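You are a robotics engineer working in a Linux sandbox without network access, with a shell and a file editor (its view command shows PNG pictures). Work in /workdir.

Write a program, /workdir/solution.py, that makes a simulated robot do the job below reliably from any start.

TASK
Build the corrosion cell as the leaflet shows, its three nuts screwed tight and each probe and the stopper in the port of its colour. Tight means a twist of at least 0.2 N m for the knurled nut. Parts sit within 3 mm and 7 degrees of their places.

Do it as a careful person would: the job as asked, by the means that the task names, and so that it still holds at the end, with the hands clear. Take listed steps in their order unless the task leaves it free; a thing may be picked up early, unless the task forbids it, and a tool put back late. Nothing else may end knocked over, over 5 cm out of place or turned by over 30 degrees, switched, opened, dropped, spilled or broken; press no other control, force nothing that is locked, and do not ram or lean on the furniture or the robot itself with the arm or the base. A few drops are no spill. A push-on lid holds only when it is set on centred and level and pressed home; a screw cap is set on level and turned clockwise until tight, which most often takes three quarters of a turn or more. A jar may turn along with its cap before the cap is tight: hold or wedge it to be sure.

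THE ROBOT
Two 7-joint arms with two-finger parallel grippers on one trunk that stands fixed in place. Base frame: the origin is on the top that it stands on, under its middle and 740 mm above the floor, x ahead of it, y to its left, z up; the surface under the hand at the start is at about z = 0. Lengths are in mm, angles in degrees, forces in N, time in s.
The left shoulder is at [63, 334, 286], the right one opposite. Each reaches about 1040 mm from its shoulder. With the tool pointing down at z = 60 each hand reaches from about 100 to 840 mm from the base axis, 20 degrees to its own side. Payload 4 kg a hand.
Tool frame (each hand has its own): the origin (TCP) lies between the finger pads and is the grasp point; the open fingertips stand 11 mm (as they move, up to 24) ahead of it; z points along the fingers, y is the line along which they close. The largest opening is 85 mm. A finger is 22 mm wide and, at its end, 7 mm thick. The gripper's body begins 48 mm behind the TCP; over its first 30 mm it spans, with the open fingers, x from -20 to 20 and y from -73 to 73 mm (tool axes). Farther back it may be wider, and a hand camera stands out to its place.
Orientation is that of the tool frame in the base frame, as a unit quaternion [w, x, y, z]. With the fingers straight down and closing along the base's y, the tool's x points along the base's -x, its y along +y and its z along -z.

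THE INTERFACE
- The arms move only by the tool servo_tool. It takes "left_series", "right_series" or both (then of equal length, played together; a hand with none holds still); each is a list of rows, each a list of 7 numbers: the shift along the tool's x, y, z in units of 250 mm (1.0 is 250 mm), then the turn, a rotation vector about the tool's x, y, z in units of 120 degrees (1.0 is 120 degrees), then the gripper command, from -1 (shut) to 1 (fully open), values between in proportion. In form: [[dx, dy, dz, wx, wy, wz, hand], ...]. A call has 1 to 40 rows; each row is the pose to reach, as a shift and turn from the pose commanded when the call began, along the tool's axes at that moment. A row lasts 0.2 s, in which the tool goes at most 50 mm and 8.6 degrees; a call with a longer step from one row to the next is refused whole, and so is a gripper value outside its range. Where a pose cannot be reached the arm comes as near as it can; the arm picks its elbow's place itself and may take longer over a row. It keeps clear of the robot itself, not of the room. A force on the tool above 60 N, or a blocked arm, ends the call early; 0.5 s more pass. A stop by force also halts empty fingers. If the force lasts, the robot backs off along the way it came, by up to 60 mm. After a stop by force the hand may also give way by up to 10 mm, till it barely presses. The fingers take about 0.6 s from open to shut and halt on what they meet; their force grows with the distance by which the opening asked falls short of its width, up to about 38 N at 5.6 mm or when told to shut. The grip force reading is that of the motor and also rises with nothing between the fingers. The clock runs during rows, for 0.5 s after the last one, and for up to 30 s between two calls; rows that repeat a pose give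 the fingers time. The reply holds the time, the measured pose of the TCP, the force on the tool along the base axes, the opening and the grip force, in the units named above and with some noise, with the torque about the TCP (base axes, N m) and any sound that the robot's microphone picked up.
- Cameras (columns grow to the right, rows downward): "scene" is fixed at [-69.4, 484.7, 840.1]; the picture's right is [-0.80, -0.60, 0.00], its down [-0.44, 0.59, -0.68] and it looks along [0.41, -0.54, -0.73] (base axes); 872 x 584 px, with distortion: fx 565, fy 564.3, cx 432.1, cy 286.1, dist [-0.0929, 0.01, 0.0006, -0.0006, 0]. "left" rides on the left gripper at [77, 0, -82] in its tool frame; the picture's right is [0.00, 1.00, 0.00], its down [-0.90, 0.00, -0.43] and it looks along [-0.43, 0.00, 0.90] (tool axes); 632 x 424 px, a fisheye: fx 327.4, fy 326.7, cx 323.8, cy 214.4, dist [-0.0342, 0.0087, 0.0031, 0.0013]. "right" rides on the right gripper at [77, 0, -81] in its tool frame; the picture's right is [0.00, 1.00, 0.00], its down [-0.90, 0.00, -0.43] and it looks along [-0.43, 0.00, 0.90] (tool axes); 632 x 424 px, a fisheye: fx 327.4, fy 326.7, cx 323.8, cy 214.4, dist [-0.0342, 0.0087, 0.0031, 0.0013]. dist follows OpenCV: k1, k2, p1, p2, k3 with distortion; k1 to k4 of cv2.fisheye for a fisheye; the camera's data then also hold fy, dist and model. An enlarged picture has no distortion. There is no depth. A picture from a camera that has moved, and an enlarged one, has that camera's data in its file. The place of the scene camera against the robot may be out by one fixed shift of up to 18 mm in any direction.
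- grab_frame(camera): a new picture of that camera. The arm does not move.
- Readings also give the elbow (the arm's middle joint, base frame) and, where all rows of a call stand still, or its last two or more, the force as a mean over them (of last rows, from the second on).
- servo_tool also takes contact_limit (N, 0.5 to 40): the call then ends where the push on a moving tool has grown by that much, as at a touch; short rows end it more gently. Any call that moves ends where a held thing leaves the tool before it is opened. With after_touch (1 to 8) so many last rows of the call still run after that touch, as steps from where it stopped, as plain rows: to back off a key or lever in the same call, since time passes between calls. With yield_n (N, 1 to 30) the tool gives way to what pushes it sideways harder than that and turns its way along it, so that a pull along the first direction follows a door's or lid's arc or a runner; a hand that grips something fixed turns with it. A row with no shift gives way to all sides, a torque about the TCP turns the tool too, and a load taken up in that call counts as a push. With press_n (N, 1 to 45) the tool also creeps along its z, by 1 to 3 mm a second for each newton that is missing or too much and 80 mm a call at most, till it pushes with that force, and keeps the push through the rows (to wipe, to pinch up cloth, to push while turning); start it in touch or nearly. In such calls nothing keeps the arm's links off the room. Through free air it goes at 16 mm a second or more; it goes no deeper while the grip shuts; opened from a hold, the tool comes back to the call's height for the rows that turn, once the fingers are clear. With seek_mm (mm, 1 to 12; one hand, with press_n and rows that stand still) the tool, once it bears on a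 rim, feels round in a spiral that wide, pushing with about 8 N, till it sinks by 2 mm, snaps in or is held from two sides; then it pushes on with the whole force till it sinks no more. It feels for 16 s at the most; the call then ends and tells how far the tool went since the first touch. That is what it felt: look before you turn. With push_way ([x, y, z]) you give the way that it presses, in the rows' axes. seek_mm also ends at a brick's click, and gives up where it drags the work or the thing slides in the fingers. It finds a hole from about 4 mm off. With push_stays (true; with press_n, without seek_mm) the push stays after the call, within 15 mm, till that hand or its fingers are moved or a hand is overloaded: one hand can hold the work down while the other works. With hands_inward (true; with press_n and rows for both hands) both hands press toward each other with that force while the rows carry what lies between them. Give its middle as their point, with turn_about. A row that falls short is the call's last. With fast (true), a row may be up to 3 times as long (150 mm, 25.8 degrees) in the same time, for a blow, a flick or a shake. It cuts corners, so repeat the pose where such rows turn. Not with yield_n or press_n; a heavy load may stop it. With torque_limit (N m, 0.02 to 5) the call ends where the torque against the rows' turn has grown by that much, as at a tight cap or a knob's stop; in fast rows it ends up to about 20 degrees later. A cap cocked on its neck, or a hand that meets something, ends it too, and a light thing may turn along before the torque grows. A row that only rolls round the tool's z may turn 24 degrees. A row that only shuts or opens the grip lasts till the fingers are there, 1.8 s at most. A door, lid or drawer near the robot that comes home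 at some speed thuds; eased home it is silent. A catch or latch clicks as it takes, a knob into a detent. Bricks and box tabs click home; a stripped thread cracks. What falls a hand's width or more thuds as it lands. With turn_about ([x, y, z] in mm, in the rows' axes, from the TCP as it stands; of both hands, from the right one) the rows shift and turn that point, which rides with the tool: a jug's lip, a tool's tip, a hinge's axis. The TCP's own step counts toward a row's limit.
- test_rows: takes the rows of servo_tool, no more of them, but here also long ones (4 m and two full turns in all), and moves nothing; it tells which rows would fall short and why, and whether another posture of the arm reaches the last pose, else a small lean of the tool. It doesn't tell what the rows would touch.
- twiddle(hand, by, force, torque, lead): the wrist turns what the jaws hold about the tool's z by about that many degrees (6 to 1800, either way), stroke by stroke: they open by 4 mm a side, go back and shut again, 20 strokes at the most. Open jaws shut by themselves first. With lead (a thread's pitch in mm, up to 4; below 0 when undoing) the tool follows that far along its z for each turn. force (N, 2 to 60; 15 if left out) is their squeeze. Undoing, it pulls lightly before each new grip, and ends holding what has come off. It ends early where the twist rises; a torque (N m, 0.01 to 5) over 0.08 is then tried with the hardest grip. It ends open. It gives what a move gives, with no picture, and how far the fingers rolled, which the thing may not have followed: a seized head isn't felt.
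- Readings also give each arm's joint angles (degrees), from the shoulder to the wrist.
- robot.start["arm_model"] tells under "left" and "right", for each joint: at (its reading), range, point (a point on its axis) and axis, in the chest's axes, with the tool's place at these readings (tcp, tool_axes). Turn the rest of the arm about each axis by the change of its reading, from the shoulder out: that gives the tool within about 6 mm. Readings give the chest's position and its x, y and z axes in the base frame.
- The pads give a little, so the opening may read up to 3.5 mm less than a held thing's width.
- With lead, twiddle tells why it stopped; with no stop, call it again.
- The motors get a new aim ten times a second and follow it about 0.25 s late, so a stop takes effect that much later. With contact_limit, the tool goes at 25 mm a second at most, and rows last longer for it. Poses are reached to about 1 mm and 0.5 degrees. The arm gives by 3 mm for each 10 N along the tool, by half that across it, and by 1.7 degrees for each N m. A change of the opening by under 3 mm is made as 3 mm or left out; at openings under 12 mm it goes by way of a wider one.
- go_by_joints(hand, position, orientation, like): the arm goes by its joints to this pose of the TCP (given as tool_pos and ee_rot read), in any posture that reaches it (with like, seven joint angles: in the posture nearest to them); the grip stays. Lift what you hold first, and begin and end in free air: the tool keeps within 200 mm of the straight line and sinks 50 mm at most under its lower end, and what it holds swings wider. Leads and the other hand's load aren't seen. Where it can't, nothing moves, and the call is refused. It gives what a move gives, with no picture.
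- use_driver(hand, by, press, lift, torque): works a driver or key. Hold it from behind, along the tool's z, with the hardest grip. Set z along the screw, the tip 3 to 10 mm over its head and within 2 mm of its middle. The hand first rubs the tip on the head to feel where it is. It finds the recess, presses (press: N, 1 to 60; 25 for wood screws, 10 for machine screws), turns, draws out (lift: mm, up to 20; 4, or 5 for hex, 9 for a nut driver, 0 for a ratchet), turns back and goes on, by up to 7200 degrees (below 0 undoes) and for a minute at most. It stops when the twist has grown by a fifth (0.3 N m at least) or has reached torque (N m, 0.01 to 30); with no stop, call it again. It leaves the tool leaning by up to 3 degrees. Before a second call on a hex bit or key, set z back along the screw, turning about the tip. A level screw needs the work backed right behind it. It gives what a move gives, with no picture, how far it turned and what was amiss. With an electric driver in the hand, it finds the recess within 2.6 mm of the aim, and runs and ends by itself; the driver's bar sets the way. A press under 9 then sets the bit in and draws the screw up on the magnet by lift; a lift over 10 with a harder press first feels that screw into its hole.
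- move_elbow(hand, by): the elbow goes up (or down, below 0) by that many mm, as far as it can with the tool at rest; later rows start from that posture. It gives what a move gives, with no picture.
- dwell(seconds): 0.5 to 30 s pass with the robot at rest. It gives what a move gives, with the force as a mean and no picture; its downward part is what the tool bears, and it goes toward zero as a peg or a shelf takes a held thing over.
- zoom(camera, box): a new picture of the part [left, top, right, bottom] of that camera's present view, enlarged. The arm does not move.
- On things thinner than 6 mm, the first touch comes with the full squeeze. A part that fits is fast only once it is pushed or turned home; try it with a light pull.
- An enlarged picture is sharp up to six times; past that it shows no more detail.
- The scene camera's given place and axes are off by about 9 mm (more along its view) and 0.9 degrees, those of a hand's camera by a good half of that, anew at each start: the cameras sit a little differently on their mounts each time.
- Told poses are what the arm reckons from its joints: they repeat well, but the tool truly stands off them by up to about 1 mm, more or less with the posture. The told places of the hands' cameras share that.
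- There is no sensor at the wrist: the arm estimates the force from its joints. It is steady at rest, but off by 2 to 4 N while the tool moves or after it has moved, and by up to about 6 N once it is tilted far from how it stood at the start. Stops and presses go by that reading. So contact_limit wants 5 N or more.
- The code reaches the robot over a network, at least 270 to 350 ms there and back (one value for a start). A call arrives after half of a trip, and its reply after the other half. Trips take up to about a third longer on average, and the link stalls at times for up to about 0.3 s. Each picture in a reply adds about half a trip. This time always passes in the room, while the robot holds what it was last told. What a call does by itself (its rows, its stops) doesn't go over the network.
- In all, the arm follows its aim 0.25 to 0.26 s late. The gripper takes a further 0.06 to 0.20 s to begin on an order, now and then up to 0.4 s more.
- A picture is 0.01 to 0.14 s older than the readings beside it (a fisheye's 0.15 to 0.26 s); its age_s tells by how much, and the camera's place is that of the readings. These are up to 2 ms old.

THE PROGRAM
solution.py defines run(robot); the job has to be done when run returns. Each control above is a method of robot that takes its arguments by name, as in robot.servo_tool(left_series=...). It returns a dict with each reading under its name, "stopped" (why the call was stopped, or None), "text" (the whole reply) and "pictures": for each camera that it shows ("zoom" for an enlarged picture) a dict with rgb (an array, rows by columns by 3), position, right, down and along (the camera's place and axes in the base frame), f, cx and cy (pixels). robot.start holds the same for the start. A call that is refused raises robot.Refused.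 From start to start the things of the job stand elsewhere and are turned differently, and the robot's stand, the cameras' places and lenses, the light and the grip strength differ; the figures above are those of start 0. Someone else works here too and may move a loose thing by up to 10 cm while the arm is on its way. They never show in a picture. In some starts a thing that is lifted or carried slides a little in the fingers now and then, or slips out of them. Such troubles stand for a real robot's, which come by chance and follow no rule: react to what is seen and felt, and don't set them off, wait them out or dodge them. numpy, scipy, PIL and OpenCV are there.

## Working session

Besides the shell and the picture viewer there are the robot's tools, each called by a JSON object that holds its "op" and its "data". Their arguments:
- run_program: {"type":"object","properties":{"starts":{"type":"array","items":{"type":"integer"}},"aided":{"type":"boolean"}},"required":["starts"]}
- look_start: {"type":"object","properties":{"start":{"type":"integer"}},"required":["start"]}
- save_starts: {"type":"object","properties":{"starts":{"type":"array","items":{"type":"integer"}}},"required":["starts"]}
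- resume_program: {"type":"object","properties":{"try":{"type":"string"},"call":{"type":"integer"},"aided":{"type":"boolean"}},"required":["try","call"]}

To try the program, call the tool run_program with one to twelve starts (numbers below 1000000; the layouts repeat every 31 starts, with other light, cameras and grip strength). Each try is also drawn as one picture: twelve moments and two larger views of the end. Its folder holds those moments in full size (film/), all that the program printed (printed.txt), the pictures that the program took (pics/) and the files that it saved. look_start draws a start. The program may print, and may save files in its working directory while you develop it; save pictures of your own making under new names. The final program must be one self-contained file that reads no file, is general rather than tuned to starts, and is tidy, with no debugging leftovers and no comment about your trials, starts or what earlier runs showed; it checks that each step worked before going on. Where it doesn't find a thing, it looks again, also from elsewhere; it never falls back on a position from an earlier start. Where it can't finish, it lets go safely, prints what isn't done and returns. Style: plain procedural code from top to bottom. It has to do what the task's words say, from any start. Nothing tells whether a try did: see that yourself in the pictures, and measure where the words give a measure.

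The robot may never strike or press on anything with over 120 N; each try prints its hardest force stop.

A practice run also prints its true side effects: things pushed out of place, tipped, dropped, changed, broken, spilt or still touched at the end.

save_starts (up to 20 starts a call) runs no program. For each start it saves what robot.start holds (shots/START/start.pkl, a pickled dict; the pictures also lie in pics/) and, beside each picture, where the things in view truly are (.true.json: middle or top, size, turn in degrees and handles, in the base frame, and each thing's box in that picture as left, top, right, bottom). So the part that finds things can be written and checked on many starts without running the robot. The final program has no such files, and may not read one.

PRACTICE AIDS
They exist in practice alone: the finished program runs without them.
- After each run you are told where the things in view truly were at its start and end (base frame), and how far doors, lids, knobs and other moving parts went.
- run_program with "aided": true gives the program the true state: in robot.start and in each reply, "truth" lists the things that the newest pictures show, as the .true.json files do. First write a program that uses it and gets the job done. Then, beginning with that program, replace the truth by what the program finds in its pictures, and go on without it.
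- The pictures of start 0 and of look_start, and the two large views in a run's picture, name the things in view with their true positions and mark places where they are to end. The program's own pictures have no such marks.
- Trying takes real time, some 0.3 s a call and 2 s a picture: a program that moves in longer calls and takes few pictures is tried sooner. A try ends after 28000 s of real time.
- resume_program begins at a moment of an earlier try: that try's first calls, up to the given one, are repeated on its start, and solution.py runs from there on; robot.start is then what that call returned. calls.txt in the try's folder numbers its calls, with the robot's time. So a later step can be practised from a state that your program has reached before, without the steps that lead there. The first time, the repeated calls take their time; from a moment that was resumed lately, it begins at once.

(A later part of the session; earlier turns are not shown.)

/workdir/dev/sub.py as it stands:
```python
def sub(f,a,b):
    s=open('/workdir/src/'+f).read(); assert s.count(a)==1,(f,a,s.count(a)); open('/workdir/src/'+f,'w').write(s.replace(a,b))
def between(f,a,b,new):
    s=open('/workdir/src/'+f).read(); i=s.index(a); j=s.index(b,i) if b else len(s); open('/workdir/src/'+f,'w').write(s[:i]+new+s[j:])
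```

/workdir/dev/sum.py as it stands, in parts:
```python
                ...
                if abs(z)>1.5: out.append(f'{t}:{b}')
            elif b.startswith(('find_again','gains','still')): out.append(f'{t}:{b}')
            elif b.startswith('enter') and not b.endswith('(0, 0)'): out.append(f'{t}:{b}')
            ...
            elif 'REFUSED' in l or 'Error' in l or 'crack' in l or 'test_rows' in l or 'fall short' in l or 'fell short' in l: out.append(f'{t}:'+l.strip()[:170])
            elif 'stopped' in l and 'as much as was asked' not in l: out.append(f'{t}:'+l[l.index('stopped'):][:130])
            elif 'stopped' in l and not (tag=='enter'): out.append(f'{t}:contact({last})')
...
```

{"op": "run_program", "data": {"starts": [4,14,0,1,2,3,6,7,12,15], "aided": true}}

```text
start 4: the program ran to its end; ended at 1715 s after 702 calls; force stops 0; side effects: none; picture: runs/014_start4/film.png
truly, at the start (base frame, mm): cell base middle [310.0, -98.0, 61.0], turned 94.0 degrees; polished sample disc middle [139.0, -64.0, 7.0], turned -139.0 degrees; masking cap middle [292.0, 317.0, 6.0], turned 82.0 degrees; cell tube middle [154.0, 168.0, 40.0], turned 79.0 degrees; cell lid middle [437.0, 105.0, 15.0], turned -4.0 degrees; graphite electrode middle [274.0, -287.0, 84.0], turned -165.0 degrees; graphite electrode middle [250.0, -397.0, 84.0], turned -165.0 degrees; gas tube middle [237.0, -348.0, 82.0], turned -165.0 degrees; temperature probe middle [300.0, -383.0, 88.0], turned -165.0 degrees; port stopper middle [224.0, -300.0, 105.0], turned -165.0 degrees; reference electrode middle [287.0, -335.0, 72.0], turned -165.0 degrees; knurled nut middle [414.0, -345.0, 8.0], turned -17.0 degrees; knurled nut middle [98.0, -197.0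, 8.0], turned -44.0 degrees; knurled nut middle [154.0, -356.0, 8.0], turned -30.0 degrees; leaflet middle [583.0, -253.0, 133.0], turned -92.0 degrees; electrode holder middle [262.0, -342.0, 50.0], turned -75.0 degrees
truly, at the end (base frame, mm): cell base middle [310.0, -98.0, 61.0], turned 94.0 degrees; masking cap middle [312.0, -98.0, 25.0], turned 142.0 degrees; cell tube middle [311.0, -97.0, 54.0], turned 90.0 degrees; cell lid middle [302.0, -99.0, 109.0], turned 94.0 degrees; graphite electrode middle [297.0, -64.0, 87.0], turned -95.0 degrees; graphite electrode middle [302.0, -134.0, 87.0], turned 145.0 degrees; gas tube middle [275.0, -101.0, 86.0], turned -105.0 degrees; temperature probe middle [341.0, -117.0, 91.0], turned -35.0 degrees; port stopper middle [338.0, -76.0, 109.0], turned -175.0 degrees; reference electrode middle [310.0, -98.0, 95.0], turned -95.0 degrees; knurled nut middle [242.0, -103.0, 112.0], turned -49.0 degrees; knurled nut middle [339.0, -161.0, 112.0], turned -162.0 degrees; knurled nut middle [329.0, -32.0, 112.0], turned -114.0 degrees; electrode holder middle [262.0, -342.0, 50.0], turned -75.0 degrees; steel coupon middle [308.0, -865.0, 116.0], turned -89.0 degrees; steel coupon middle [370.0, -864.0, 116.0], turned -91.0 degrees

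start 14: the program ran to its end; ended at 1824 s after 791 calls; force stops 0; side effects: none; picture: runs/014_start14/film.png
truly, at the start (base frame, mm): cell base middle [277.0, -112.0, 61.0], turned 7.0 degrees; polished sample disc middle [119.0, 202.0, 7.0], turned 41.0 degrees; masking cap middle [199.0, 203.0, 6.0], turned -114.0 degrees; cell tube middle [124.0, 74.0, 40.0], turned 7.0 degrees; cell lid middle [373.0, 123.0, 15.0], turned -104.0 degrees; graphite electrode middle [363.0, -347.0, 84.0], turned 180.0 degrees; graphite electrode middle [311.0, -447.0, 84.0], turned 180.0 degrees; gas tube middle [311.0, -397.0, 82.0], turned 180.0 degrees; temperature probe middle [363.0, -447.0, 88.0], turned 180.0 degrees; port stopper middle [311.0, -347.0, 105.0], turned 180.0 degrees; reference electrode middle [363.0, -397.0, 72.0], turned 180.0 degrees; knurled nut middle [446.0, -398.0, 8.0], turned 94.0 degrees; knurled nut middle [214.0, -360.0, 8.0], turned -14.0 degrees; knurled nut middle [141.0, -214.0, 8.0], turned 68.0 degrees; electrode holder middle [337.0, -397.0, 50.0], turned -90.0 degrees; leaflet middle [612.0, -222.0, 133.0], turned -91.0 degrees
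truly, at the end (base frame, mm): cell base middle [277.0, -112.0, 61.0], turned 7.0 degrees; polished sample disc middle [277.0, -112.0, 21.0], turned 121.0 degrees; masking cap middle [277.0, -112.0, 25.0], turned -135.0 degrees; cell tube middle [278.0, -112.0, 54.0], turned -43.0 degrees; cell lid middle [276.0, -104.0, 109.0], turned 7.0 degrees; graphite electrode middle [243.0, -105.0, 87.0], turned -170.0 degrees; graphite electrode middle [311.0, -97.0, 87.0], turned -121.0 degrees; gas tube middle [273.0, -76.0, 86.0], turned -71.0 degrees; temperature probe middle [260.0, -143.0, 91.0], turned -120.0 degrees; port stopper middle [302.0, -139.0, 109.0], turned -140.0 degrees; reference electrode middle [278.0, -112.0, 95.0], turned -81.0 degrees; knurled nut middle [269.0, -43.0, 112.0], turned 107.0 degrees; knurled nut middle [344.0, -128.0, 112.0], turned 18.0 degrees; knurled nut middle [215.0, -143.0, 112.0], turned -13.0 degrees; electrode holder middle [337.0, -397.0, 50.0], turned -90.0 degrees; steel coupon middle [309.0, -865.0, 116.0], turned -89.0 degrees

start 0: the program ran to its end; ended at 1898 s after 814 calls; force stops 0; side effects: none; picture: runs/014_start0/film.png
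truly, at the start (base frame, mm): cell base middle [326.0, -121.0, 61.0], turned 25.0 degrees; polished sample disc middle [212.0, 123.0, 7.0], turned 100.0 degrees; masking cap middle [154.0, -48.0, 6.0], turned -12.0 degrees; cell tube middle [312.0, 328.0, 40.0], turned 136.0 degrees; cell lid middle [358.0, 111.0, 15.0], turned -6.0 degrees; graphite electrode middle [408.0, -304.0, 84.0], turned -168.0 degrees; graphite electrode middle [378.0, -413.0, 84.0], turned -168.0 degrees; gas tube middle [368.0, -364.0, 82.0], turned -168.0 degrees; temperature probe middle [429.0, -402.0, 88.0], turned -168.0 degrees; port stopper middle [357.0, -315.0, 105.0], turned -168.0 degrees; reference electrode middle [419.0, -353.0, 72.0], turned -168.0 degrees; knurled nut middle [115.0, -154.0, 8.0], turned -13.0 degrees; knurled nut middle [254.0, -298.0, 8.0], turned 35.0 degrees; knurled nut middle [145.0, -401.0, 8.0], turned 45.0 degrees; electrode holder middle [393.0, -359.0, 50.0], turned -78.0 degrees; leaflet middle [609.0, -209.0, 133.0], turned -89.0 degrees
truly, at the end (base frame, mm): cell base middle [326.0, -121.0, 61.0], turned 25.0 degrees; masking cap middle [325.0, -122.0, 25.0], turned 139.0 degrees; cell tube middle [326.0, -121.0, 54.0], turned 156.0 degrees; cell lid middle [322.0, -114.0, 109.0], turned 25.0 degrees; graphite electrode middle [352.0, -96.0, 87.0], turned 167.0 degrees; graphite electrode middle [290.0, -125.0, 87.0], turned -106.0 degrees; gas tube middle [310.0, -88.0, 86.0], turned -55.0 degrees; temperature probe middle [318.0, -156.0, 91.0], turned -98.0 degrees; port stopper middle [357.0, -139.0, 109.0], turned -127.0 degrees; reference electrode middle [326.0, -121.0, 95.0], turned -97.0 degrees; knurled nut middle [297.0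, -58.0, 112.0], turned -82.0 degrees; knurled nut middle [277.0, -170.0, 112.0], turned 84.0 degrees; knurled nut middle [394.0, -115.0, 112.0], turned -172.0 degrees; electrode holder middle [393.0, -359.0, 50.0], turned -78.0 degrees; steel coupon middle [308.0, -865.0, 116.0], turned -89.0 degrees; steel coupon middle [370.0, -864.0, 116.0], turned -91.0 degrees

start 1: the program ran to its end; ended at 2059 s after 842 calls; force stops 0; side effects: none; picture: runs/014_start1/film.png
truly, at the start (base frame, mm): cell base middle [324.0, 163.0, 61.0], turned -23.0 degrees; polished sample disc middle [254.0, 546.0, 7.0], turned -86.0 degrees; masking cap middle [108.0, 520.0, 6.0], turned 48.0 degrees; cell tube middle [224.0, 366.0, 40.0], turned -55.0 degrees; cell lid middle [454.0, 487.0, 15.0], turned -54.0 degrees; graphite electrode middle [311.0, -36.0, 84.0], turned -149.0 degrees; graphite electrode middle [318.0, -148.0, 84.0], turned -149.0 degrees; gas tube middle [293.0, -105.0, 82.0], turned -149.0 degrees; temperature probe middle [363.0, -121.0, 88.0], turned -149.0 degrees; port stopper middle [267.0, -63.0, 105.0], turned -149.0 degrees; reference electrode middle [337.0, -78.0, 72.0], turned -149.0 degrees; knurled nut middle [168.0, 222.0, 8.0], turned 26.0 degrees; knurled nut middle [466.0, 66.0, 8.0], turned -97.0 degrees; knurled nut middle [115.0, 2.0, 8.0], turned 29.0 degrees; electrode holder middle [315.0, -92.0, 50.0], turned -59.0 degrees; leaflet middle [604.0, 85.0, 133.0], turned -90.0 degrees
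truly, at the end (base frame, mm): cell base middle [324.0, 163.0, 61.0], turned -23.0 degrees; masking cap middle [324.0, 162.0, 25.0], turned 7.0 degrees; cell tube middle [325.0, 163.0, 54.0], turned 36.0 degrees; cell lid middle [327.0, 171.0, 109.0], turned -23.0 degrees; graphite electrode middle [297.0, 187.0, 87.0], turned -37.0 degrees; graphite electrode middle [360.0, 160.0, 87.0], turned -66.0 degrees; gas tube middle [338.0, 197.0, 86.0], turned -120.0 degrees; temperature probe middle [294.0, 144.0, 91.0], turned -99.0 degrees; port stopper middle [333.0, 128.0, 109.0], turned -149.0 degrees; reference electrode middle [324.0, 163.0, 95.0], turned -166.0 degrees; knurled nut middle [255.0, 166.0, 112.0], turned 134.0 degrees; knurled nut middle [351.0, 227.0, 112.0], turned -11.0 degrees; knurled nut middle [375.0, 116.0, 112.0], turned -106.0 degrees; steel coupon middle [309.0, -565.0, 116.0], turned -89.0 degrees; steel coupon middle [370.0, -564.0, 116.0], turned -91.0 degrees; steel coupon middle [249.0, -564.0, 116.0], turned -89.0 degrees

start 2: the program ran to its end; ended at 1776 s after 755 calls; force stops 0; side effects: none; picture: runs/014_start2/film.png
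truly, at the start (base frame, mm): cell base middle [203.0, 45.0, 61.0], turned -90.0 degrees; polished sample disc middle [201.0, 376.0, 7.0], turned 137.0 degrees; masking cap middle [291.0, 333.0, 6.0], turned -64.0 degrees; cell tube middle [171.0, 219.0, 40.0], turned -18.0 degrees; cell lid middle [486.0, 277.0, 15.0], turned 114.0 degrees; graphite electrode middle [340.0, -142.0, 84.0], turned 152.0 degrees; graphite electrode middle [248.0, -206.0, 84.0], turned 152.0 degrees; gas tube middle [271.0, -162.0, 82.0], turned 152.0 degrees; temperature probe middle [294.0, -230.0, 88.0], turned 152.0 degrees; port stopper middle [294.0, -118.0, 105.0], turned 152.0 degrees; reference electrode middle [317.0, -186.0, 72.0], turned 152.0 degrees; knurled nut middle [367.0, 14.0, 8.0], turned 41.0 degrees; knurled nut middle [453.0, -151.0, 8.0], turned 129.0 degrees; knurled nut middle [166.0, -73.0, 8.0], turned -97.0 degrees; electrode holder middle [294.0, -174.0, 50.0], turned -118.0 degrees; leaflet middle [604.0, -65.0, 133.0], turned -90.0 degrees
truly, at the end (base frame, mm): cell base middle [203.0, 45.0, 61.0], turned -90.0 degrees; masking cap middle [203.0, 45.0, 25.0], turned -134.0 degrees; cell tube middle [204.0, 45.0, 54.0], turned -48.0 degrees; cell lid middle [212.0, 45.0, 109.0], turned -90.0 degrees; graphite electrode middle [215.0, 79.0, 87.0], turned 82.0 degrees; graphite electrode middle [214.0, 11.0, 87.0], turned 133.0 degrees; gas tube middle [240.0, 45.0, 86.0], turned -137.0 degrees; temperature probe middle [175.0, 67.0, 91.0], turned 163.0 degrees; port stopper middle [174.0, 24.0, 109.0], turned 153.0 degrees; reference electrode middle [203.0, 46.0, 95.0], turned -158.0 degrees; knurled nut middle [272.0, 45.0, 112.0], turned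 0.0 degrees; knurled nut middle [180.0, 110.0, 112.0], turned 144.0 degrees; knurled nut middle [179.0, -20.0, 112.0], turned -85.0 degrees; steel coupon middle [309.0, -715.0, 116.0], turned -89.0 degrees; steel coupon middle [370.0, -714.0, 116.0], turned -91.0 degrees; steel coupon middle [249.0, -714.0, 116.0], turned -89.0 degrees

start 3: the program ran to its end; ended at 1856 s after 795 calls; force stops 0; side effects: none; picture: runs/014_start3/film.png
truly, at the start (base frame, mm): cell base middle [295.0, -236.0, 61.0], turned -72.0 degrees; polished sample disc middle [261.0, 158.0, 7.0], turned 77.0 degrees; masking cap middle [358.0, 117.0, 6.0], turned 12.0 degrees; cell tube middle [152.0, -1.0, 40.0], turned -7.0 degrees; cell lid middle [536.0, 61.0, 15.0], turned -54.0 degrees; graphite electrode middle [303.0, -404.0, 84.0], turned -170.0 degrees; graphite electrode middle [270.0, -512.0, 84.0], turned -170.0 degrees; gas tube middle [261.0, -463.0, 82.0], turned -170.0 degrees; temperature probe middle [321.0, -503.0, 88.0], turned -170.0 degrees; port stopper middle [252.0, -413.0, 105.0], turned -170.0 degrees; reference electrode middle [312.0, -453.0, 72.0], turned -170.0 degrees; knurled nut middle [98.0, -463.0, 8.0], turned 102.0 degrees; knurled nut middle [440.0, -338.0, 8.0], turned 79.0 degrees; knurled nut middle [93.0, -220.0, 8.0], turned -69.0 degrees; electrode holder middle [286.0, -458.0, 50.0], turned -80.0 degrees; leaflet middle [601.0, -324.0, 133.0], turned -90.0 degrees
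truly, at the end (base frame, mm): cell base middle [295.0, -236.0, 61.0], turned -72.0 degrees; masking cap middle [294.0, -236.0, 25.0], turned 12.0 degrees; cell tube middle [295.0, -237.0, 54.0], turned -60.0 degrees; cell lid middle [303.0, -233.0, 109.0], turned -72.0 degrees; graphite electrode middle [317.0, -265.0, 87.0], turned 110.0 degrees; graphite electrode middle [295.0, -199.0, 87.0], turned -20.0 degrees; gas tube middle [330.0, -224.0, 86.0], turned -119.0 degrees; temperature probe middle [261.0, -225.0, 91.0], turned -178.0 degrees; port stopper middle [275.0, -265.0, 109.0], turned -60.0 degrees; reference electrode middle [295.0, -236.0, 95.0], turned -114.0 degrees; knurled nut middle [293.0, -305.0, 112.0], turned 160.0 degrees; knurled nut middle [361.0, -214.0, 112.0], turned 97.0 degrees; knurled nut middle [252.0, -182.0, 112.0], turned -177.0 degrees; electrode holder middle [286.0, -458.0, 50.0], turned -80.0 degrees

start 6: the program ran to its end; ended at 653 s after 292 calls; force stops 0; side effects: none; picture: runs/014_start6/film.png
truly, at the start (base frame, mm): cell base middle [249.0, 68.0, 61.0], turned 154.0 degrees; polished sample disc middle [451.0, 182.0, 7.0], turned 43.0 degrees; masking cap middle [56.0, 430.0, 6.0], turned 38.0 degrees; cell tube middle [291.0, 423.0, 40.0], turned -87.0 degrees; cell lid middle [490.0, 373.0, 15.0], turned 108.0 degrees; graphite electrode middle [348.0, -130.0, 84.0], turned 161.0 degrees; graphite electrode middle [266.0, -208.0, 84.0], turned 161.0 degrees; gas tube middle [283.0, -161.0, 82.0], turned 161.0 degrees; temperature probe middle [315.0, -225.0, 88.0], turned 161.0 degrees; port stopper middle [299.0, -113.0, 105.0], turned 161.0 degrees; reference electrode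 middle [332.0, -178.0, 72.0], turned 161.0 degrees; knurled nut middle [467.0, -127.0, 8.0], turned -136.0 degrees; knurled nut middle [422.0, 64.0, 8.0], turned -132.0 degrees; knurled nut middle [181.0, -164.0, 8.0], turned 111.0 degrees; electrode holder middle [307.0, -169.0, 50.0], turned -109.0 degrees; leaflet middle [604.0, -15.0, 133.0], turned -90.0 degrees
truly, at the end (base frame, mm): cell base middle [249.0, 68.0, 61.0], turned 154.0 degrees; polished sample disc middle [249.0, 68.0, 21.0], turned -67.0 degrees; masking cap middle [249.0, 68.0, 25.0], turned -131.0 degrees; cell tube middle [168.0, 232.0, 55.0], turned -92.0 degrees; cell lid middle [490.0, 373.0, 15.0], turned 108.0 degrees; graphite electrode middle [348.0, -130.0, 84.0], turned 161.0 degrees; graphite electrode middle [266.0, -208.0, 84.0], turned 161.0 degrees; gas tube middle [283.0, -161.0, 82.0], turned 161.0 degrees; temperature probe middle [315.0, -225.0, 88.0], turned 161.0 degrees; port stopper middle [299.0, -113.0, 105.0], turned 161.0 degrees; reference electrode middle [332.0, -178.0, 72.0], turned 161.0 degrees; knurled nut middle [467.0, -127.0, 8.0], turned -136.0 degrees; knurled nut middle [422.0, 64.0, 8.0], turned -132.0 degrees; knurled nut middle [181.0, -164.0, 8.0], turned 111.0 degrees; steel coupon middle [309.0, -665.0, 116.0], turned -89.0 degrees; steel coupon middle [370.0, -664.0, 116.0], turned -91.0 degrees
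Stopped: the tube is nowhere to be seen. Not done: tube, lid, nuts, reference electrode, first graphite electrode, second graphite electrode, port stopper, temperature probe, gas tube.

start 7: the program ran to its end; ended at 1447 s after 639 calls; force stops 0; side effects: none; picture: runs/014_start7/film.png
truly, at the start (base frame, mm): cell base middle [341.0, 172.0, 61.0], turned 155.0 degrees; polished sample disc middle [126.0, 410.0, 7.0], turned -115.0 degrees; masking cap middle [291.0, 446.0, 6.0], turned 26.0 degrees; cell tube middle [59.0, 137.0, 40.0], turned 75.0 degrees; cell lid middle [522.0, 450.0, 15.0], turned 53.0 degrees; graphite electrode middle [316.0, -64.0, 84.0], turned -166.0 degrees; graphite electrode middle [289.0, -174.0, 84.0], turned -166.0 degrees; gas tube middle [277.0, -125.0, 82.0], turned -166.0 degrees; temperature probe middle [340.0, -162.0, 88.0], turned -166.0 degrees; port stopper middle [266.0, -77.0, 105.0], turned -166.0 degrees; reference electrode middle [328.0, -113.0, 72.0], turned -166.0 degrees; knurled nut middle [438.0, -37.0, 8.0], turned 63.0 degrees; knurled nut middle [174.0, -9.0, 8.0], turned -77.0 degrees; knurled nut middle [129.0, -129.0, 8.0], turned -100.0 degrees; electrode holder middle [303.0, -119.0, 50.0], turned -76.0 degrees; leaflet middle [588.0, -28.0, 133.0], turned -84.0 degrees
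truly, at the end (base frame, mm): cell base middle [341.0, 172.0, 61.0], turned 155.0 degrees; polished sample disc middle [340.0, 172.0, 21.0], turned -125.0 degrees; masking cap middle [340.0, 173.0, 25.0], turned -64.0 degrees; cell tube middle [340.0, 172.0, 54.0], turned 36.0 degrees; cell lid middle [336.0, 165.0, 109.0], turned 155.0 degrees; graphite electrode middle [316.0, -64.0, 84.0], turned -166.0 degrees; graphite electrode middle [289.0, -174.0, 84.0], turned -166.0 degrees; gas tube middle [277.0, -125.0, 82.0], turned -166.0 degrees; temperature probe middle [340.0, -162.0, 88.0], turned -166.0 degrees; port stopper middle [266.0, -77.0, 105.0], turned -166.0 degrees; reference electrode middle [328.0, -113.0, 72.0], turned -166.0 degrees; knurled nut middle [292.0, 221.0, 112.0], turned 115.0 degrees; knurled nut middle [409.0, 166.0, 112.0], turned 90.0 degrees; knurled nut middle [311.0, 110.0, 112.0], turned 55.0 degrees; steel coupon middle [309.0, -665.0, 116.0], turned -89.0 degrees; steel coupon middle [370.0, -664.0, 116.0], turned -91.0 degrees
Stopped: the second nut does not go to its seat. Not done: nuts, reference electrode, first graphite electrode, second graphite electrode, port stopper, temperature probe, gas tube.

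start 12: the program ran to its end; ended at 1725 s after 730 calls; force stops 0; side effects: none; picture: runs/014_start12/film.png
truly, at the start (base frame, mm): cell base middle [306.0, -40.0, 61.0], turned -88.0 degrees; polished sample disc middle [112.0, 190.0, 7.0], turned -14.0 degrees; masking cap middle [326.0, 364.0, 6.0], turned -119.0 degrees; cell tube middle [300.0, 150.0, 40.0], turned 99.0 degrees; cell lid middle [500.0, 252.0, 15.0], turned 3.0 degrees; graphite electrode middle [302.0, -225.0, 84.0], turned -176.0 degrees; graphite electrode middle [257.0, -329.0, 84.0], turned -176.0 degrees; gas tube middle [253.0, -279.0, 82.0], turned -176.0 degrees; temperature probe middle [309.0, -325.0, 88.0], turned -176.0 degrees; port stopper middle [250.0, -229.0, 105.0], turned -176.0 degrees; reference electrode middle [305.0, -275.0, 72.0], turned -176.0 degrees; knurled nut middle [80.0, -11.0, 8.0], turned 157.0 degrees; knurled nut middle [175.0, -49.0, 8.0], turned 15.0 degrees; knurled nut middle [386.0, -259.0, 8.0], turned -59.0 degrees; leaflet middle [594.0, -69.0, 133.0], turned -88.0 degrees; electrode holder middle [279.0, -277.0, 50.0], turned -86.0 degrees
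truly, at the end (base frame, mm): cell base middle [306.0, -40.0, 61.0], turned -88.0 degrees; masking cap middle [306.0, -40.0, 25.0], turned -179.0 degrees; cell tube middle [306.0, -41.0, 54.0], turned 69.0 degrees; cell lid middle [315.0, -40.0, 109.0], turned -88.0 degrees; graphite electrode middle [319.0, -74.0, 87.0], turned -97.0 degrees; graphite electrode middle [317.0, -6.0, 87.0], turned -177.0 degrees; gas tube middle [343.0, -39.0, 86.0], turned -106.0 degrees; temperature probe middle [276.0, -20.0, 91.0], turned -46.0 degrees; port stopper middle [278.0, -63.0, 109.0], turned 154.0 degrees; reference electrode middle [307.0, -40.0, 95.0], turned -176.0 degrees; knurled nut middle [285.0, -106.0, 112.0], turned 123.0 degrees; knurled nut middle [280.0, 24.0, 112.0], turned 96.0 degrees; knurled nut middle [375.0, -38.0, 112.0], turned -63.0 degrees; steel coupon middle [308.0, -765.0, 116.0], turned -89.0 degrees; steel coupon middle [370.0, -764.0, 116.0], turned -91.0 degrees; steel coupon middle [249.0, -764.0, 116.0], turned -89.0 degrees

start 15: the program ran to its end; ended at 1676 s after 704 calls; force stops 0; side effects: none; picture: runs/014_start15/film.png
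truly, at the start (base frame, mm): cell base middle [212.0, 30.0, 61.0], turned 15.0 degrees; polished sample disc middle [328.0, 368.0, 7.0], turned -52.0 degrees; masking cap middle [130.0, 427.0, 6.0], turned 159.0 degrees; cell tube middle [202.0, 233.0, 40.0], turned 163.0 degrees; cell lid middle [505.0, 274.0, 15.0], turned 97.0 degrees; graphite electrode middle [224.0, -181.0, 84.0], turned -156.0 degrees; graphite electrode middle [217.0, -293.0, 84.0], turned -156.0 degrees; gas tube middle [196.0, -248.0, 82.0], turned -156.0 degrees; temperature probe middle [264.0, -272.0, 88.0], turned -156.0 degrees; port stopper middle [176.0, -202.0, 105.0], turned -156.0 degrees; reference electrode middle [244.0, -227.0, 72.0], turned -156.0 degrees; knurled nut middle [355.0, 15.0, 8.0], turned 91.0 degrees; knurled nut middle [433.0, -77.0, 8.0], turned 65.0 degrees; knurled nut middle [341.0, -271.0, 8.0], turned -62.0 degrees; electrode holder middle [220.0, -237.0, 50.0], turned -66.0 degrees; leaflet middle [581.0, -95.0, 133.0], turned -92.0 degrees
truly, at the end (base frame, mm): cell base middle [212.0, 30.0, 61.0], turned 14.0 degrees; cell tube middle [212.0, 31.0, 54.0], turned 114.0 degrees; cell lid middle [210.0, 39.0, 109.0], turned 14.0 degrees; graphite electrode middle [243.0, 50.0, 87.0], turned -16.0 degrees; graphite electrode middle [176.0, 32.0, 87.0], turned -46.0 degrees; gas tube middle [203.0, 65.0, 86.0], turned 144.0 degrees; temperature probe middle [199.0, -4.0, 91.0], turned 124.0 degrees; port stopper middle [240.0, 7.0, 109.0], turned -116.0 degrees; reference electrode middle [212.0, 30.0, 95.0], turned -106.0 degrees; knurled nut middle [155.0, -9.0, 112.0], turned 107.0 degrees; knurled nut middle [195.0, 97.0, 112.0], turned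 44.0 degrees; knurled nut middle [281.0, 23.0, 112.0], turned -36.0 degrees; steel coupon middle [309.0, -715.0, 116.0], turned -89.0 degrees; steel coupon middle [370.0, -714.0, 116.0], turned -91.0 degrees; steel coupon middle [249.0, -714.0, 116.0], turned -89.0 degrees; steel coupon middle [309.0, -799.0, 116.0], turned -90.0 degrees
```

```bash
cd /workdir; cp solution.py dev/solution_014.py; sed -i "s/elif b.startswith(('find_again','gains','still')): out.append(f'{t}:{b}')/elif b.startswith(('find_again','still')): out.append(f'{t}:{b}')\n            elif b.startswith('gains'): out.append(b.split()[-2][0]+b.split()[-1][:-1])/; s/elif 'stopped' in l and 'as much as was asked' not in l:/elif 'torque_limit' in l: pass\n            elif 'seek_mm' in l: out.append('SEEK')\n            elif 'stopped' in l and 'as much as was asked' not in l:/" dev/sum.py; python3 dev/sum.py $(ls runs | grep 014_)
```

```text
014_start0 grip 38.5 | 219:SLIP(gripped disc at [212.1, 123.0, 79.6]) 222:find_again disc 248:still there disc [215.55, 128.37, 51.8] 0.30 286:jump(disc@over [0.1, -0.1, -4.5] 0.64) 327:SLIP(lifted cap at [154.1, -47.9, 164.0]) 333:find_again cap 357:still there cap [153.81, -50.96, 140.53] 0.06 468:touch cap [-0.58, 0.07, 1.51] F1.7 821:touch first nut [-0.28, 0.03, 9.52] SEEK F1.8 F1.4 T1.6 T1.7 T1.0 T2.0 F1.7 T0.8 T2.3 T2.0 T0.9 1606:SLIP(gripped first graphite electrode at [408.5, -304.2, 188.2]) 1610:find_again first graphite electrode 1634:still there first graphite electrode [408.66, -303.82, 158.1] 0.25 

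014_start1 grip 30.5 | 282:SLIP(lifted cap at [113.1, 549.3, 162.3]) 285:find_again cap 310:still there cap [113.66, 547.53, 136.84] 0.08 518:low(lid@take0 0.09) 520:find_again lid 547:still there lid [442.26, 477.92, 0.32] 0.12 590:SLIP(gripped lid at [379.3, 432.7, 132.0]) 594:find_again lid 620:still there lid [383.4, 437.01, 93.67] 0.16 723:SLIP(gripped first nut at [466.1, 67.5, 89.2]) 726:find_again first nut 758:still there first nut [464.67, 65.3, 61.7] 0.24 F0.9 970:jump(nut@enter [0.1, 0.0, -2.6] 0.86) F2.1 1123:SLIP(lifted third nut at [158.7, -99.1, 135.5]) 1127:find_again third nut 1153:still there third nut [153.99, -92.87, 107.12] 0.02 1207:touch third nut [0.12, -0.34, 9.98] SEEK F1.2 T-0.4 T1.7 T0.7 T-0.4 T2.0 T0.6 T-1.0 T2.0 T0.4 

014_start12 grip 37.7 | 459:touch first nut [0.36, 0.16, 10.59] SEEK F1.8 622:touch second nut [-0.34, 0.32, 10.45] SEEK T0.8 846:touch third nut [-0.5, -0.39, 10.5] SEEK F1.5 T1.3 T0.6 T2.2 T1.4 T0.9 T2.5 T1.4 T1.3 F1.5 T2.1 

014_start14 grip 23.7 | 281:SLIP(gripped cap at [199.1, 202.3, 106.5]) 285:find_again cap 299:still there cap [203.79, 205.81, 82.8] 0.10 F0.6 722:touch second nut [-0.46, 0.72, 10.26] SEEK F1.4 918:SLIP(lifted first nut at [393.6, 69.4, 198.4]) 921:find_again first nut 945:still there first nut [389.81, 72.49, 171.63] 0.06 987:touch first nut [-0.57, -0.04, 9.89] SEEK T0.5 T0.4 F1.7 T0.7 T1.3 F1.1 T1.1 F0.6 T1.7 T1.4 T1.3 

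014_start15 grip 39.6 | 352:touch cap [0.03, 0.16, 1.62] T0.9 T1.7 843:touch first nut [-0.14, -0.63, 10.18] SEEK T0.7 T0.9 T1.2 T0.9 T1.4 T1.1 T1.3 T1.4 T1.1 T1.8 1654:low(probe@enter 0.31) 

014_start2 grip 24.6 | F1.5 F2.0 F1.4 T1.5 T2.3 T1.6 T1.3 T1.1 T2.0 T1.4 T1.7 T2.5 

014_start3 grip 27.9 | 214:SLIP(gripped disc at [259.9, 159.0, 103.8]) 218:find_again disc 242:still there disc [260.86, 160.47, 75.8] 0.20 366:SLIP(gripped tube at [201.1, 17.3, 189.8]) 369:find_again tube 394:still there tube [152.24, -2.03, 110.25] 0.09 T1.0 704:SLIP(over third nut at [313.4, -24.5, 40.9]) 711:find_again third nut 736:still there third nut [312.72, -21.05, 0.0] 0.97 F2.1 F0.7 T0.9 T2.0 T0.3 T1.3 T2.3 T0.2 F1.1 T2.1 T0.4 T1.4 

014_start4 grip 25.5 | 308:touch cap [0.74, -0.41, 1.61] F1.9 654:touch third nut [-0.24, 0.48, 9.5] 655:low(nut@touch 0.46) SEEK F1.2 910:touch second nut [0.12, 0.63, 10.12] SEEK F1.7 T1.5 T1.5 T1.0 T1.8 T1.7 T0.7 T2.1 T2.5 T1.6 

014_start6 grip 34.1 | 224:SLIP(lifted disc at [308.0, 101.6, 167.6]) 232:find_again disc 257:still there disc [305.36, 97.49, 140.29] 0.24 428:low(tube@take0 0.08) 431:find_again tube 458:still there tube [289.02, 422.43, 0.0] 0.07 485:SLIP(lifted tube at [279.1, 230.0, 220.1]) 490:find_again tube 516:still there tube [263.73, 182.52, 140.35] 0.11 

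014_start7 grip 24.4 | 455:SLIP(gripped lid at [527.6, 445.4, 90.2]) 458:find_again lid 486:still there lid [529.46, 447.81, 52.46] 0.22 554:jump(lid@over [0.2, 0.2, -2.5] 0.99) F1.5 780:touch first nut [0.24, -0.3, 9.77] SEEK 799:touch first nut [0.47, 0.23, -1.63] F1.2 936:SLIP(gripped second nut at [437.5, -37.4, 106.2]) 939:find_again second nut 964:still there second nut [437.56, -36.29, 78.5] 0.02 991:low(nut@take0 0.46) 993:find_again second nut 1023:still there second nut [477.36, -55.76, 0.0] 0.86 1073:touch second nut [0.56, 1.26, -2.35] 1104:low(nut@lifted 0.44) 1111:jump(nut@over [0.1, -0.1, -4.5] 0.48) 1119:touch second nut [0.6, 0.29, 9.43] 1120:low(nut@touch 0.43) SEEK 1125:touch second nut [0.51, 1.96, -7.96] 1219:low(nut@take0 0.35) 1222:find_again second nut 1248:still there second nut [291.21, 222.94, 110.36] 0.70 

base@after:0.81/0.96 base@enter:0.82/0.92 base@over:0.84/0.96 base@study:0.86/0.92 cap@after:0.78/0.86 cap@enter:0.73/0.89 cap@lifted:0.57/0.73 cap@over:0.69/0.78 cap@take0:0.81/0.94 cap@take45:0.92/0.94 disc@after:0.61/0.70 disc@enter:0.51/0.72 disc@lifted:0.73/0.89 disc@over:0.62/0.78 disc@take0:0.56/0.75 disc@take45:0.63/0.82 holder@still:0.91/0.91 lid@after:0.88/0.96 lid@enter:0.81/0.93 lid@lifted:0.91/0.94 lid@over:0.83/0.93 lid@stand:0.88/0.95 lid@take0:0.09/0.98 lid@take45:0.98/0.99 lid@touch:0.87/0.94 lid@turned:0.88/0.95 nut@after:0.59/0.82 nut@enter:0.47/0.79 nut@lifted:0.44/0.82 nut@over:0.48/0.81 nut@stand:0.67/0.78 nut@take0:0.35/0.73 nut@take45:0.51/0.90 nut@touch:0.43/0.87 nut@turned:0.63/0.77 probe@after:0.43/0.62 probe@enter:0.31/0.63 probe@lifted:0.41/0.63 probe@over:0.44/0.64 probe@take0:0.66/0.77 probe@take45:0.72/0.89 tube@after:0.48/0.53 tube@enter:0.27/0.55 tube@lifted:0.25/0.41 tube@over:0.25/0.50 tube@take0:0.08/0.41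 tube@take45:0.41/0.49
```

```bash
cd /workdir; awk '/^## 93[0-9]/{f=1} f{print}' runs/014_start7/log.txt | grep -v "servo\|go_by\| cal \|   view" | cut -c1-190 | head -120
```

```text
## 931 1305 fit second nut [437.87, -37.6, 0.0] [-0.12, 0.11, 0.0] 0.00 0.00 0.82
## 936 1309 gripped second nut
## 938 1311 lifted second nut
   truth 81 [([478.0, -57.0, 8.0], 81.0, 180, [0.0, 16.0])]
## 939 1313 after second nut
## 939 1313 find_again second nut
## 964 1331 still there second nut [437.56, -36.29, 78.5] 0.02
## 964 1333 candidate second nut [478.02, -56.23, 0.0] 0.00 0.66 0.89
## 964 1333 candidate second nut [375.22, 182.33, 100.0] 0.00 0.43 0.41
## 964 1333 candidate second nut [372.23, 187.87, 104.43] 0.00 0.39 0.45
## 964 1333 candidate second nut [412.37, 162.08, 104.43] 0.00 0.33 0.51
## 964 1333 candidate second nut [314.91, 106.15, 104.43] 0.00 0.30 0.42
## 964 1334 plan second nut {hand=left lean=8 side=1 take=-170.00 leave=-100.00 goal={at=[190.0, 40.0, 0.0] yaw=None entry=0.00 seat=False} cost=30.38}
## 983 1346 take second nut 45
   truth 85 [([478.0, -57.0, 8.0], 81.0, 180, [0.0, 16.0])]
## 984 1349 fit second nut [476.37, -56.07, 0.0] [-1.65, 0.16, 0.0] 0.00 0.00 0.68
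## 989 1352 take second nut 0
   truth 86 [([478.0, -57.0, 8.0], 81.0, 180, [0.0, 16.0])]
## 991 1354 fit second nut [476.04, -55.82, 0.0] [-0.33, 0.25, 0.0] 0.00 0.00 0.46
## 993 1356 find_again second nut
## 1023 1382 still there second nut [477.36, -55.76, 0.0] 0.86
## 1023 1383 plan second nut {hand=right lean=-15 side=1 take=10.00 leave=70.00 goal={at=[190.0, 40.0, 0.0] yaw=None entry=0.00 seat=False} cost=29.48}
## 1037 1393 take second nut 45
   truth 90 [([478.0, -57.0, 8.0], 81.0, 180, [0.0, 16.0])]
## 1039 1395 fit second nut [477.62, -57.08, 0.0] [0.26, -1.32, 0.0] 0.00 0.00 0.91
## 1044 1399 take second nut 0
   truth 91 [([478.0, -57.0, 8.0], 81.0, 180, [0.0, 16.0])]
## 1045 1401 fit second nut [478.87, -57.23, 0.0] [1.25, -0.15, 0.0] 0.00 0.00 0.79
## 1050 1406 gripped second nut
## 1052 1410 lifted second nut
   truth 92 [([451.0, -63.0, 114.0], 80.0, 180, [106.0, 122.0])]
## 1054 1413 fit second nut [451.78, -62.46, 103.83] [-0.17, -0.14, -2.37] -0.00 0.00 0.56
## 1054 1413 carry second nut 3.45 137.47 70 0.00 0.00
## 1061 1423 over second nut
   truth 93 [([180.0, 13.0, 115.0], 139.0, 180, [107.0, 123.0])]
## 1063 1426 fit second nut [180.0, 13.05, 105.04] [0.09, -0.07, -1.67] 60.30 0.37 0.59
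## 1068 1434 enter second nut (0, 0)
   truth 94 [([189.0, 37.0, 21.0], 139.0, 179, [12.0, 29.0])]
## 1070 1436 fit second nut [188.96, 37.06, 10.25] [0.01, 0.02, -0.02] 60.25 0.17 0.61
## 1073 1439 touch second nut [0.56, 1.26, -2.35]
## 1077 1442 after second nut
   truth 95 [([191.0, 41.0, 8.0], 139.0, 180, [0.0, 16.0])]
## 1078 1444 fit second nut [190.15, 40.58, 0.0] [-0.41, -0.68, 0.0] 60.25 0.00 0.85
## 1078 1444 plan second nut {hand=right lean=0 side=1 take=90.00 leave=70.00 goal={at=[290.72, 221.5, 110.43] yaw=None entry=11.00 seat=True} cost=5.35}
## 1086 1450 take second nut 45
   truth 96 [([191.0, 41.0, 8.0], 139.0, 180, [0.0, 16.0])]
## 1088 1452 fit second nut [190.51, 42.25, 0.0] [0.36, 1.66, 0.0] 60.25 0.00 0.76
## 1093 1455 take second nut 0
   truth 97 [([191.0, 41.0, 8.0], 139.0, 180, [0.0, 16.0])]
## 1094 1457 fit second nut [190.39, 43.59, 0.0] [-0.13, 1.34, 0.0] 60.25 0.00 0.58
## 1099 1461 gripped second nut
## 1102 1464 lifted second nut
   truth 98 [([191.0, 41.0, 118.0], 139.0, 180, [110.0, 126.0])]
## 1104 1466 fit second nut [190.69, 43.96, 110.98] [0.13, -0.03, 0.68] 60.25 0.00 0.44
## 1104 1467 carry second nut 3.96 198.23 0 0.00 0.00
## 1110 1473 over second nut
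   truth 99 [([290.0, 218.0, 176.0], 116.0, 180, [168.0, 184.0])]
## 1111 1475 fit second nut [290.81, 221.5, 167.07] [0.12, -0.07, -4.53] 40.14 0.15 0.48
## 1111 1475 fit lid [339.94, 173.15, 94.57] [0.9, 0.21, 0.15] 154.84 0.00 0.93
## 1114 1478 enter second nut (0, 0)
   truth 100 [([291.0, 218.0, 141.0], 116.0, 180, [133.0, 149.0])]
## 1116 1480 fit second nut [291.75, 221.11, 131.41] [0.03, -0.09, -0.07] 40.14 0.15 0.47
## 1116 1480 fit lid [339.85, 173.18, 94.37] [-0.09, 0.04, -0.2] 154.87 0.00 0.93
## 1119 1485 touch second nut [0.6, 0.29, 9.43]
   truth 101 [([291.0, 219.0, 129.0], 116.0, 180, [121.0, 137.0])]
## 1120 1491 fit second nut [292.1, 221.95, 119.68] [-0.03, -0.07, -0.12] 40.14 0.23 0.43
## 1120 1491 fit lid [340.07, 173.13, 94.36] [0.22, -0.06, -0.01] 154.93 0.00 0.97
## 1125 1506 touch second nut [0.51, 1.96, -7.96]
## 1129 1511 after second nut
   truth 102 [([291.0, 221.0, 112.0], 116.0, 180, [104.0, 120.0])]
## 1130 1512 fit lid [340.01, 173.23, 94.58] [-0.06, 0.11, 0.22] 154.89 0.00 0.91
## 1130 1513 fit second nut [292.49, 224.53, 110.36] [0.3, 0.96, 0.0] 40.14 0.00 0.59
## 1130 1513 plan second nut {hand=right lean=0 side=1 take=70.00 leave=70.00 goal={at=[291.66, 221.76, 110.58] yaw=None entry=11.00 seat=True} cost=6.76}
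## 1136 1517 take second nut 45
   truth 103 [([291.0, 221.0, 112.0], 116.0, 180, [104.0, 120.0])]
## 1138 1519 fit second nut [292.08, 224.59, 110.36] [-0.41, 0.06, 0.0] 40.14 0.00 0.60
## 1143 1521 take second nut 0
   truth 104 [([291.0, 221.0, 112.0], 116.0, 180, [104.0, 120.0])]
## 1144 1523 fit second nut [292.92, 225.27, 110.36] [0.84, 0.68, 0.0] 40.14 0.00 0.51
## 1154 1534 plan second nut {hand=right lean=0 side=1 take=40.00 leave=70.00 goal={at=[291.66, 221.76, 110.58] yaw=None entry=11.00 seat=True} cost=7.18}
## 1161 1539 take second nut 45
   truth 105 [([292.0, 221.0, 112.0], 116.0, 180, [104.0, 120.0])]
## 1163 1541 fit second nut [294.1, 223.25, 110.36] [1.19, -2.02, 0.0] 40.14 0.00 0.63
## 1167 1544 take second nut 0
   truth 106 [([292.0, 221.0, 112.0], 116.0, 180, [104.0, 120.0])]
## 1169 1546 fit second nut [294.86, 224.17, 110.36] [0.76, 0.92, 0.0] 40.14 0.00 0.58
## 1178 1557 plan second nut {hand=right lean=0 side=1 take=100.00 leave=70.00 goal={at=[291.66, 221.76, 110.58] yaw=None entry=11.00 seat=True} cost=7.68}
## 1187 1563 take second nut 45
   truth 107 [([292.0, 221.0, 112.0], 116.0, 180, [104.0, 120.0])]
## 1189 1565 fit second nut [290.55, 226.47, 110.36] [-4.32, 2.3, 0.0] 40.14 0.00 0.55
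## 1193 1568 take second nut 0
   truth 108 [([292.0, 221.0, 112.0], 116.0, 180, [104.0, 120.0])]
## 1195 1570 fit second nut [290.51, 226.29, 110.36] [-0.04, -0.17, 0.0] 40.14 0.00 0.51
## 1205 1581 plan second nut {hand=right lean=0 side=1 take=130.00 leave=70.00 goal={at=[291.66, 221.76, 110.58] yaw=None entry=11.00 seat=True} cost=8.13}
## 1212 1586 take second nut 45
   truth 109 [([291.0, 221.0, 112.0], 116.0, 180, [104.0, 120.0])]
## 1213 1588 fit second nut [288.3, 225.16, 110.36] [-2.21, -1.13, 0.0] 40.14 0.00 0.52
## 1218 1590 take second nut 0
   truth 110 [([291.0, 221.0, 112.0], 116.0, 180, [104.0, 120.0])]
## 1219 1591 fit second nut [286.37, 227.22, 110.36] [-1.93, 2.05, 0.0] 40.14 0.00 0.35
## 1222 1593 find_again second nut
## 1248 1610 still there second nut [291.21, 222.94, 110.36] 0.70
## 1248 1610 plan second nut {hand=right lean=0 side=1 take=10.00 leave=70.00 goal={at=[291.66, 221.76, 110.58] yaw=None entry=11.00 seat=True} cost=7.79}
## 1254 1614 take second nut 45
   truth 114 [([291.0, 221.0, 112.0], 116.0, 180, [104.0, 120.0])]
## 1256 1615 fit second nut [294.35, 221.92, 110.36] [3.14, -1.02, 0.0] 40.14 0.00 0.68
## 1260 1617 take second nut 0
   truth 115 [([291.0, 221.0, 112.0], 116.0, 180, [104.0, 120.0])]
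## 1262 1619 fit second nut [295.79, 221.82, 110.36] [1.45, -0.1, 0.0] 40.14 0.00 0.60
## 1271 1630 plan second nut {hand=right lean=0 side=1 take=-20.00 leave=70.00 goal={at=[291.66, 221.76, 110.58] yaw=None entry=11.00 seat=True} cost=9.03}
## 1278 1634 take second nut 45
   truth 116 [([292.0, 221.0, 112.0], 116.0, 180, [104.0, 120.0])]
## 1280 1636 fit second nut [294.55, 219.36, 110.36] [-1.25, -2.46, 0.0] 40.14 0.00 0.70
## 1285 1638 take second nut 0
   truth 117 [([292.0, 221.0, 112.0], 116.0, 180, [104.0, 120.0])]
## 1286 1640 fit second nut [295.73, 219.05, 110.36] [1.18, -0.31, 0.0] 40.14 0.00 0.51
## 1295 1650 plan second nut {hand=left lean=0 side=1 take=-30.00 leave=-30.00 goal={at=[291.66, 221.76, 110.58] yaw=None entry=11.00 seat=True} cost=9.07}
## 1310 1659 take second nut 45
   truth 118 [([292.0, 221.0, 112.0], 116.0, 180, [104.0, 120.0])]
## 1311 1660 fit second nut [293.25, 219.33, 110.36] [-2.47, 0.28, 0.0] 40.14 0.00 0.61
```

```bash
cd /workdir; cat dev/show.py; awk '/^## 46[0-9]/{f=1} f{print}' runs/014_start6/log.txt | grep -v " cal \|   view" | cut -c1-220 | head -50
```

```text
import pickle,sys,cv2,numpy as np,re
def meta(run): return pickle.load(open(f'/workdir/runs/{run}/meta.pkl','rb'))
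def tile(items,cols,crop=None,scale=1.0,out='/workdir/pics/m.png'):
    ims=[]
    for im,label in items:
        if crop: im=im[crop[1]:crop[3],crop[0]:crop[2]]
        im=cv2.resize(im,None,fx=scale,fy=scale,interpolation=cv2.INTER_CUBIC if scale>1 else cv2.INTER_AREA).copy()
        cv2.putText(im,label,(3,12),0,0.42,(0,255,255),1); ims.append(im)
    while len(ims)%cols: ims.append(0*ims[0])
    cv2.imwrite(out,np.vstack([np.hstack(ims[i:i+cols]) for i in range(0,len(ims),cols)]))
if __name__=='__main__':
    cols,scale=int(sys.argv[1]),float(sys.argv[2]); crop=eval(sys.argv[3]); pat=sys.argv[4]; items=[]
    for run in sys.argv[5:]:
        for i,m in enumerate(meta(run)):
            tag=' '.join(map(str,m['tag']))
            if re.search(pat,f'{i} {tag}'): items.append((cv2.imread(f'/workdir/runs/{run}/v{i:03d}.png'),f'{run[-3:]} {i} {tag}'[:44]))
    print(len(items)); tile(items[:40],cols,crop,scale)
## 468 611 take tube 45
   truth 53 [([316.0, 469.0, 40.0], -87.0, 0, [0.0, 80.0])]
## 470 613 fit tube [316.2, 468.64, 0.0] [-0.3, -0.37, 0.0] 0.00 0.00 0.53
   212 servo l [289.4, 514.2, 125.2] F [0.7, 0.1, 2.2] Tz 0.09 w 24.8 0.0 j [-38, 15, 1, 129, 0, 35, 9] {'contact_limit': 12} 
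## 474 616 take tube 0
   truth 54 [([316.0, 469.0, 40.0], -87.0, 0, [0.0, 80.0])]
## 476 618 fit tube [316.08, 468.62, 0.0] [-0.12, -0.02, 0.0] 0.00 0.00 0.46
   215 servo l [290.0, 514.0, 80.7] F [1.5, 0.3, 0.2] Tz 0.18 w 24.8 0.1 j [-38, 22, 1, 132, -1, 25, 10] {'contact_limit': 12} 
   216 servo l [289.5, 514.2, 80.6] F [2.5, 0.0, 0.7] Tz -0.01 w 5.9 32.7 j [-38, 22, 1, 132, -1, 25, 10]  
## 481 622 gripped tube
   217 servo l [289.7, 514.3, 190.7] F [1.3, 0.9, -3.9] Tz -0.1 w 5.9 32.6 j [-37, 7, 2, 123, 0, 50, 9]  
## 483 625 lifted tube
   truth 55 [([315.0, 469.0, 150.0], -88.0, 0, [109.0, 190.0])]
## 485 628 fit tube [315.88, 468.86, 110.58] [-0.23, 0.04, 0.88] -0.00 0.11 0.35
## 485 628 carry tube 4.41 220.49 0 0.00 0.00
   220 servo l [290.7, 514.6, 220.4] F [0.1, 0.5, -3.2] Tz 0.02 w 5.9 32.8 j [-37, 5, 2, 119, 0, 56, 9]  
   221 servo l [279.1, 230.0, 220.1] F [0.7, 0.5, 0.1] Tz -0.02 w 0.0 27.4 j [-6, -2, -29, 126, -1, 56, -7]  ['heard: thud', 'stopped in row 13 (left hand): the held thing left the tool; the commanded pose is now the mea
## 490 632 after tube
## 490 632 find_again tube
   222 servo l [278.9, 229.9, 330.1] F [-0.1, 0.7, -1.0] Tz -0.16 w 0.0 27.2 j [-7, -10, -25, 110, -4, 79, -2]  
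   223 servo l [279.0, 229.9, 329.9] F [0.0, 0.7, -1.1] Tz -0.16 w 85.1 0.2 j [-7, -10, -25, 110, -4, 79, -2]  
   224 go_by l [216.4, 215.0, 330.1] F [2.2, 0.0, -0.4] Tz 0.08 w 85.1 0.1 j [35, -16, -1, 115, 0, 81, 1]  
   227 go_by l [290.4, 87.4, 330.0] F [0.0, 1.1, 0.3] Tz 0.04 w 85.1 0.2 j [40, 4, -7, 98, 1, 78, -81]  
   230 go_by l [360.0, 183.6, 329.6] F [-1.0, -0.7, 0.2] Tz 0.09 w 85.1 0.0 j [21, 4, -5, 99, 0, 78, 80]  
## 516 653 still there tube [263.73, 182.52, 140.35] 0.11
## 516 654 candidate tube [156.05, 233.98, 0.0] 0.00 0.59 0.19
   233 go_by l [255.1, 51.8, 420.2] F [0.3, -0.3, 0.3] Tz 0.01 w 85.1 0.2 j [52, -6, -3, 93, 0, 79, 1]  
## 523 659 survey left -55
   236 go_by l [399.0, 301.1, 419.5] F [0.7, -0.8, -0.1] Tz 0.04 w 85.1 0.0 j [6, -7, 1, 94, 0, 79, 0]  
## 528 663 survey left -5
   239 go_by l [319.8, 548.7, 419.8] F [2.2, -0.4, -0.3] Tz 0.04 w 85.1 0.0 j [-37, -7, 3, 94, 0, 79, 0]  
## 533 667 survey left 40
   242 go_by l [328.1, 554.9, 420.0] F [-0.5, -0.2, 0.4] Tz 0.01 w 85.1 0.0 j [-36, 5, 4, 81, 0, 94, 1]  
   243 go_by r [254.3, -51.4, 420.2] F [0.6, -0.3, -1.0] Tz 0.12 w 85.1 0.1 j [51, -7, -3, 94, 0, 79, 0]  
## 542 674 survey right -55
   246 go_by r [399.2, -300.5, 419.5] F [0.6, 0.3, -2.3] Tz 0.03 w 85.1 0.0 j [7, -7, 2, 94, 0, 79, 0]  
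## 547 679 survey right -5
   249 go_by r [320.1, -548.5, 420.1] F [2.0, -1.1, -2.0] Tz -0.03 w 85.1 0.1 j [-38, -7, 2, 94, 0, 79, 0]  
## 552 684 survey right 40
## 553 689 candidate tube [156.05, 233.98, 0.0] 0.00 0.53 0.19
   252 go_by r [328.2, -554.8, 420.3] F [1.7, 0.3, -1.7] Tz 0.07 w 85.1 0.1 j [-38, 5, 3, 81, 0, 94, 1]  
   253 go_by l [209.0, 116.6, 420.0] F [1.3, 0.7, -1.7] Tz 0.01 w 85.1 0.1 j [66, -11, -3, 97, 13, 90, -74]  
## 564 696 survey left -55
   256 go_by l [319.0, 307.3, 420.0] F [0.8, -1.1, 1.4] Tz 0.15 w 85.1 0.1 j [20, -11, 0, 97, 13, 90, -75]  
## 569 701 survey left -5
   259 go_by l [258.9, 497.3, 420.0] F [2.3, -0.1, -0.8] Tz 0.24 w 85.1 0.2 j [-24, -11, 1, 97, 14, 90, -75]  
## 574 707 survey left 40
   262 go_by l [328.4, 555.1, 419.8] F [-0.1, 0.2, -0.8] Tz -0.01 w 85.1 0.1 j [-39, 5, 1, 81, 0, 94, 0]  
   263 go_by r [208.6, -117.4, 420.2] F [-0.3, -1.0, -1.7] Tz 0.02 w 85.1 0.1 j [37, -11, -1, 97, -14, 91, 76]  
## 586 717 survey right -55
```

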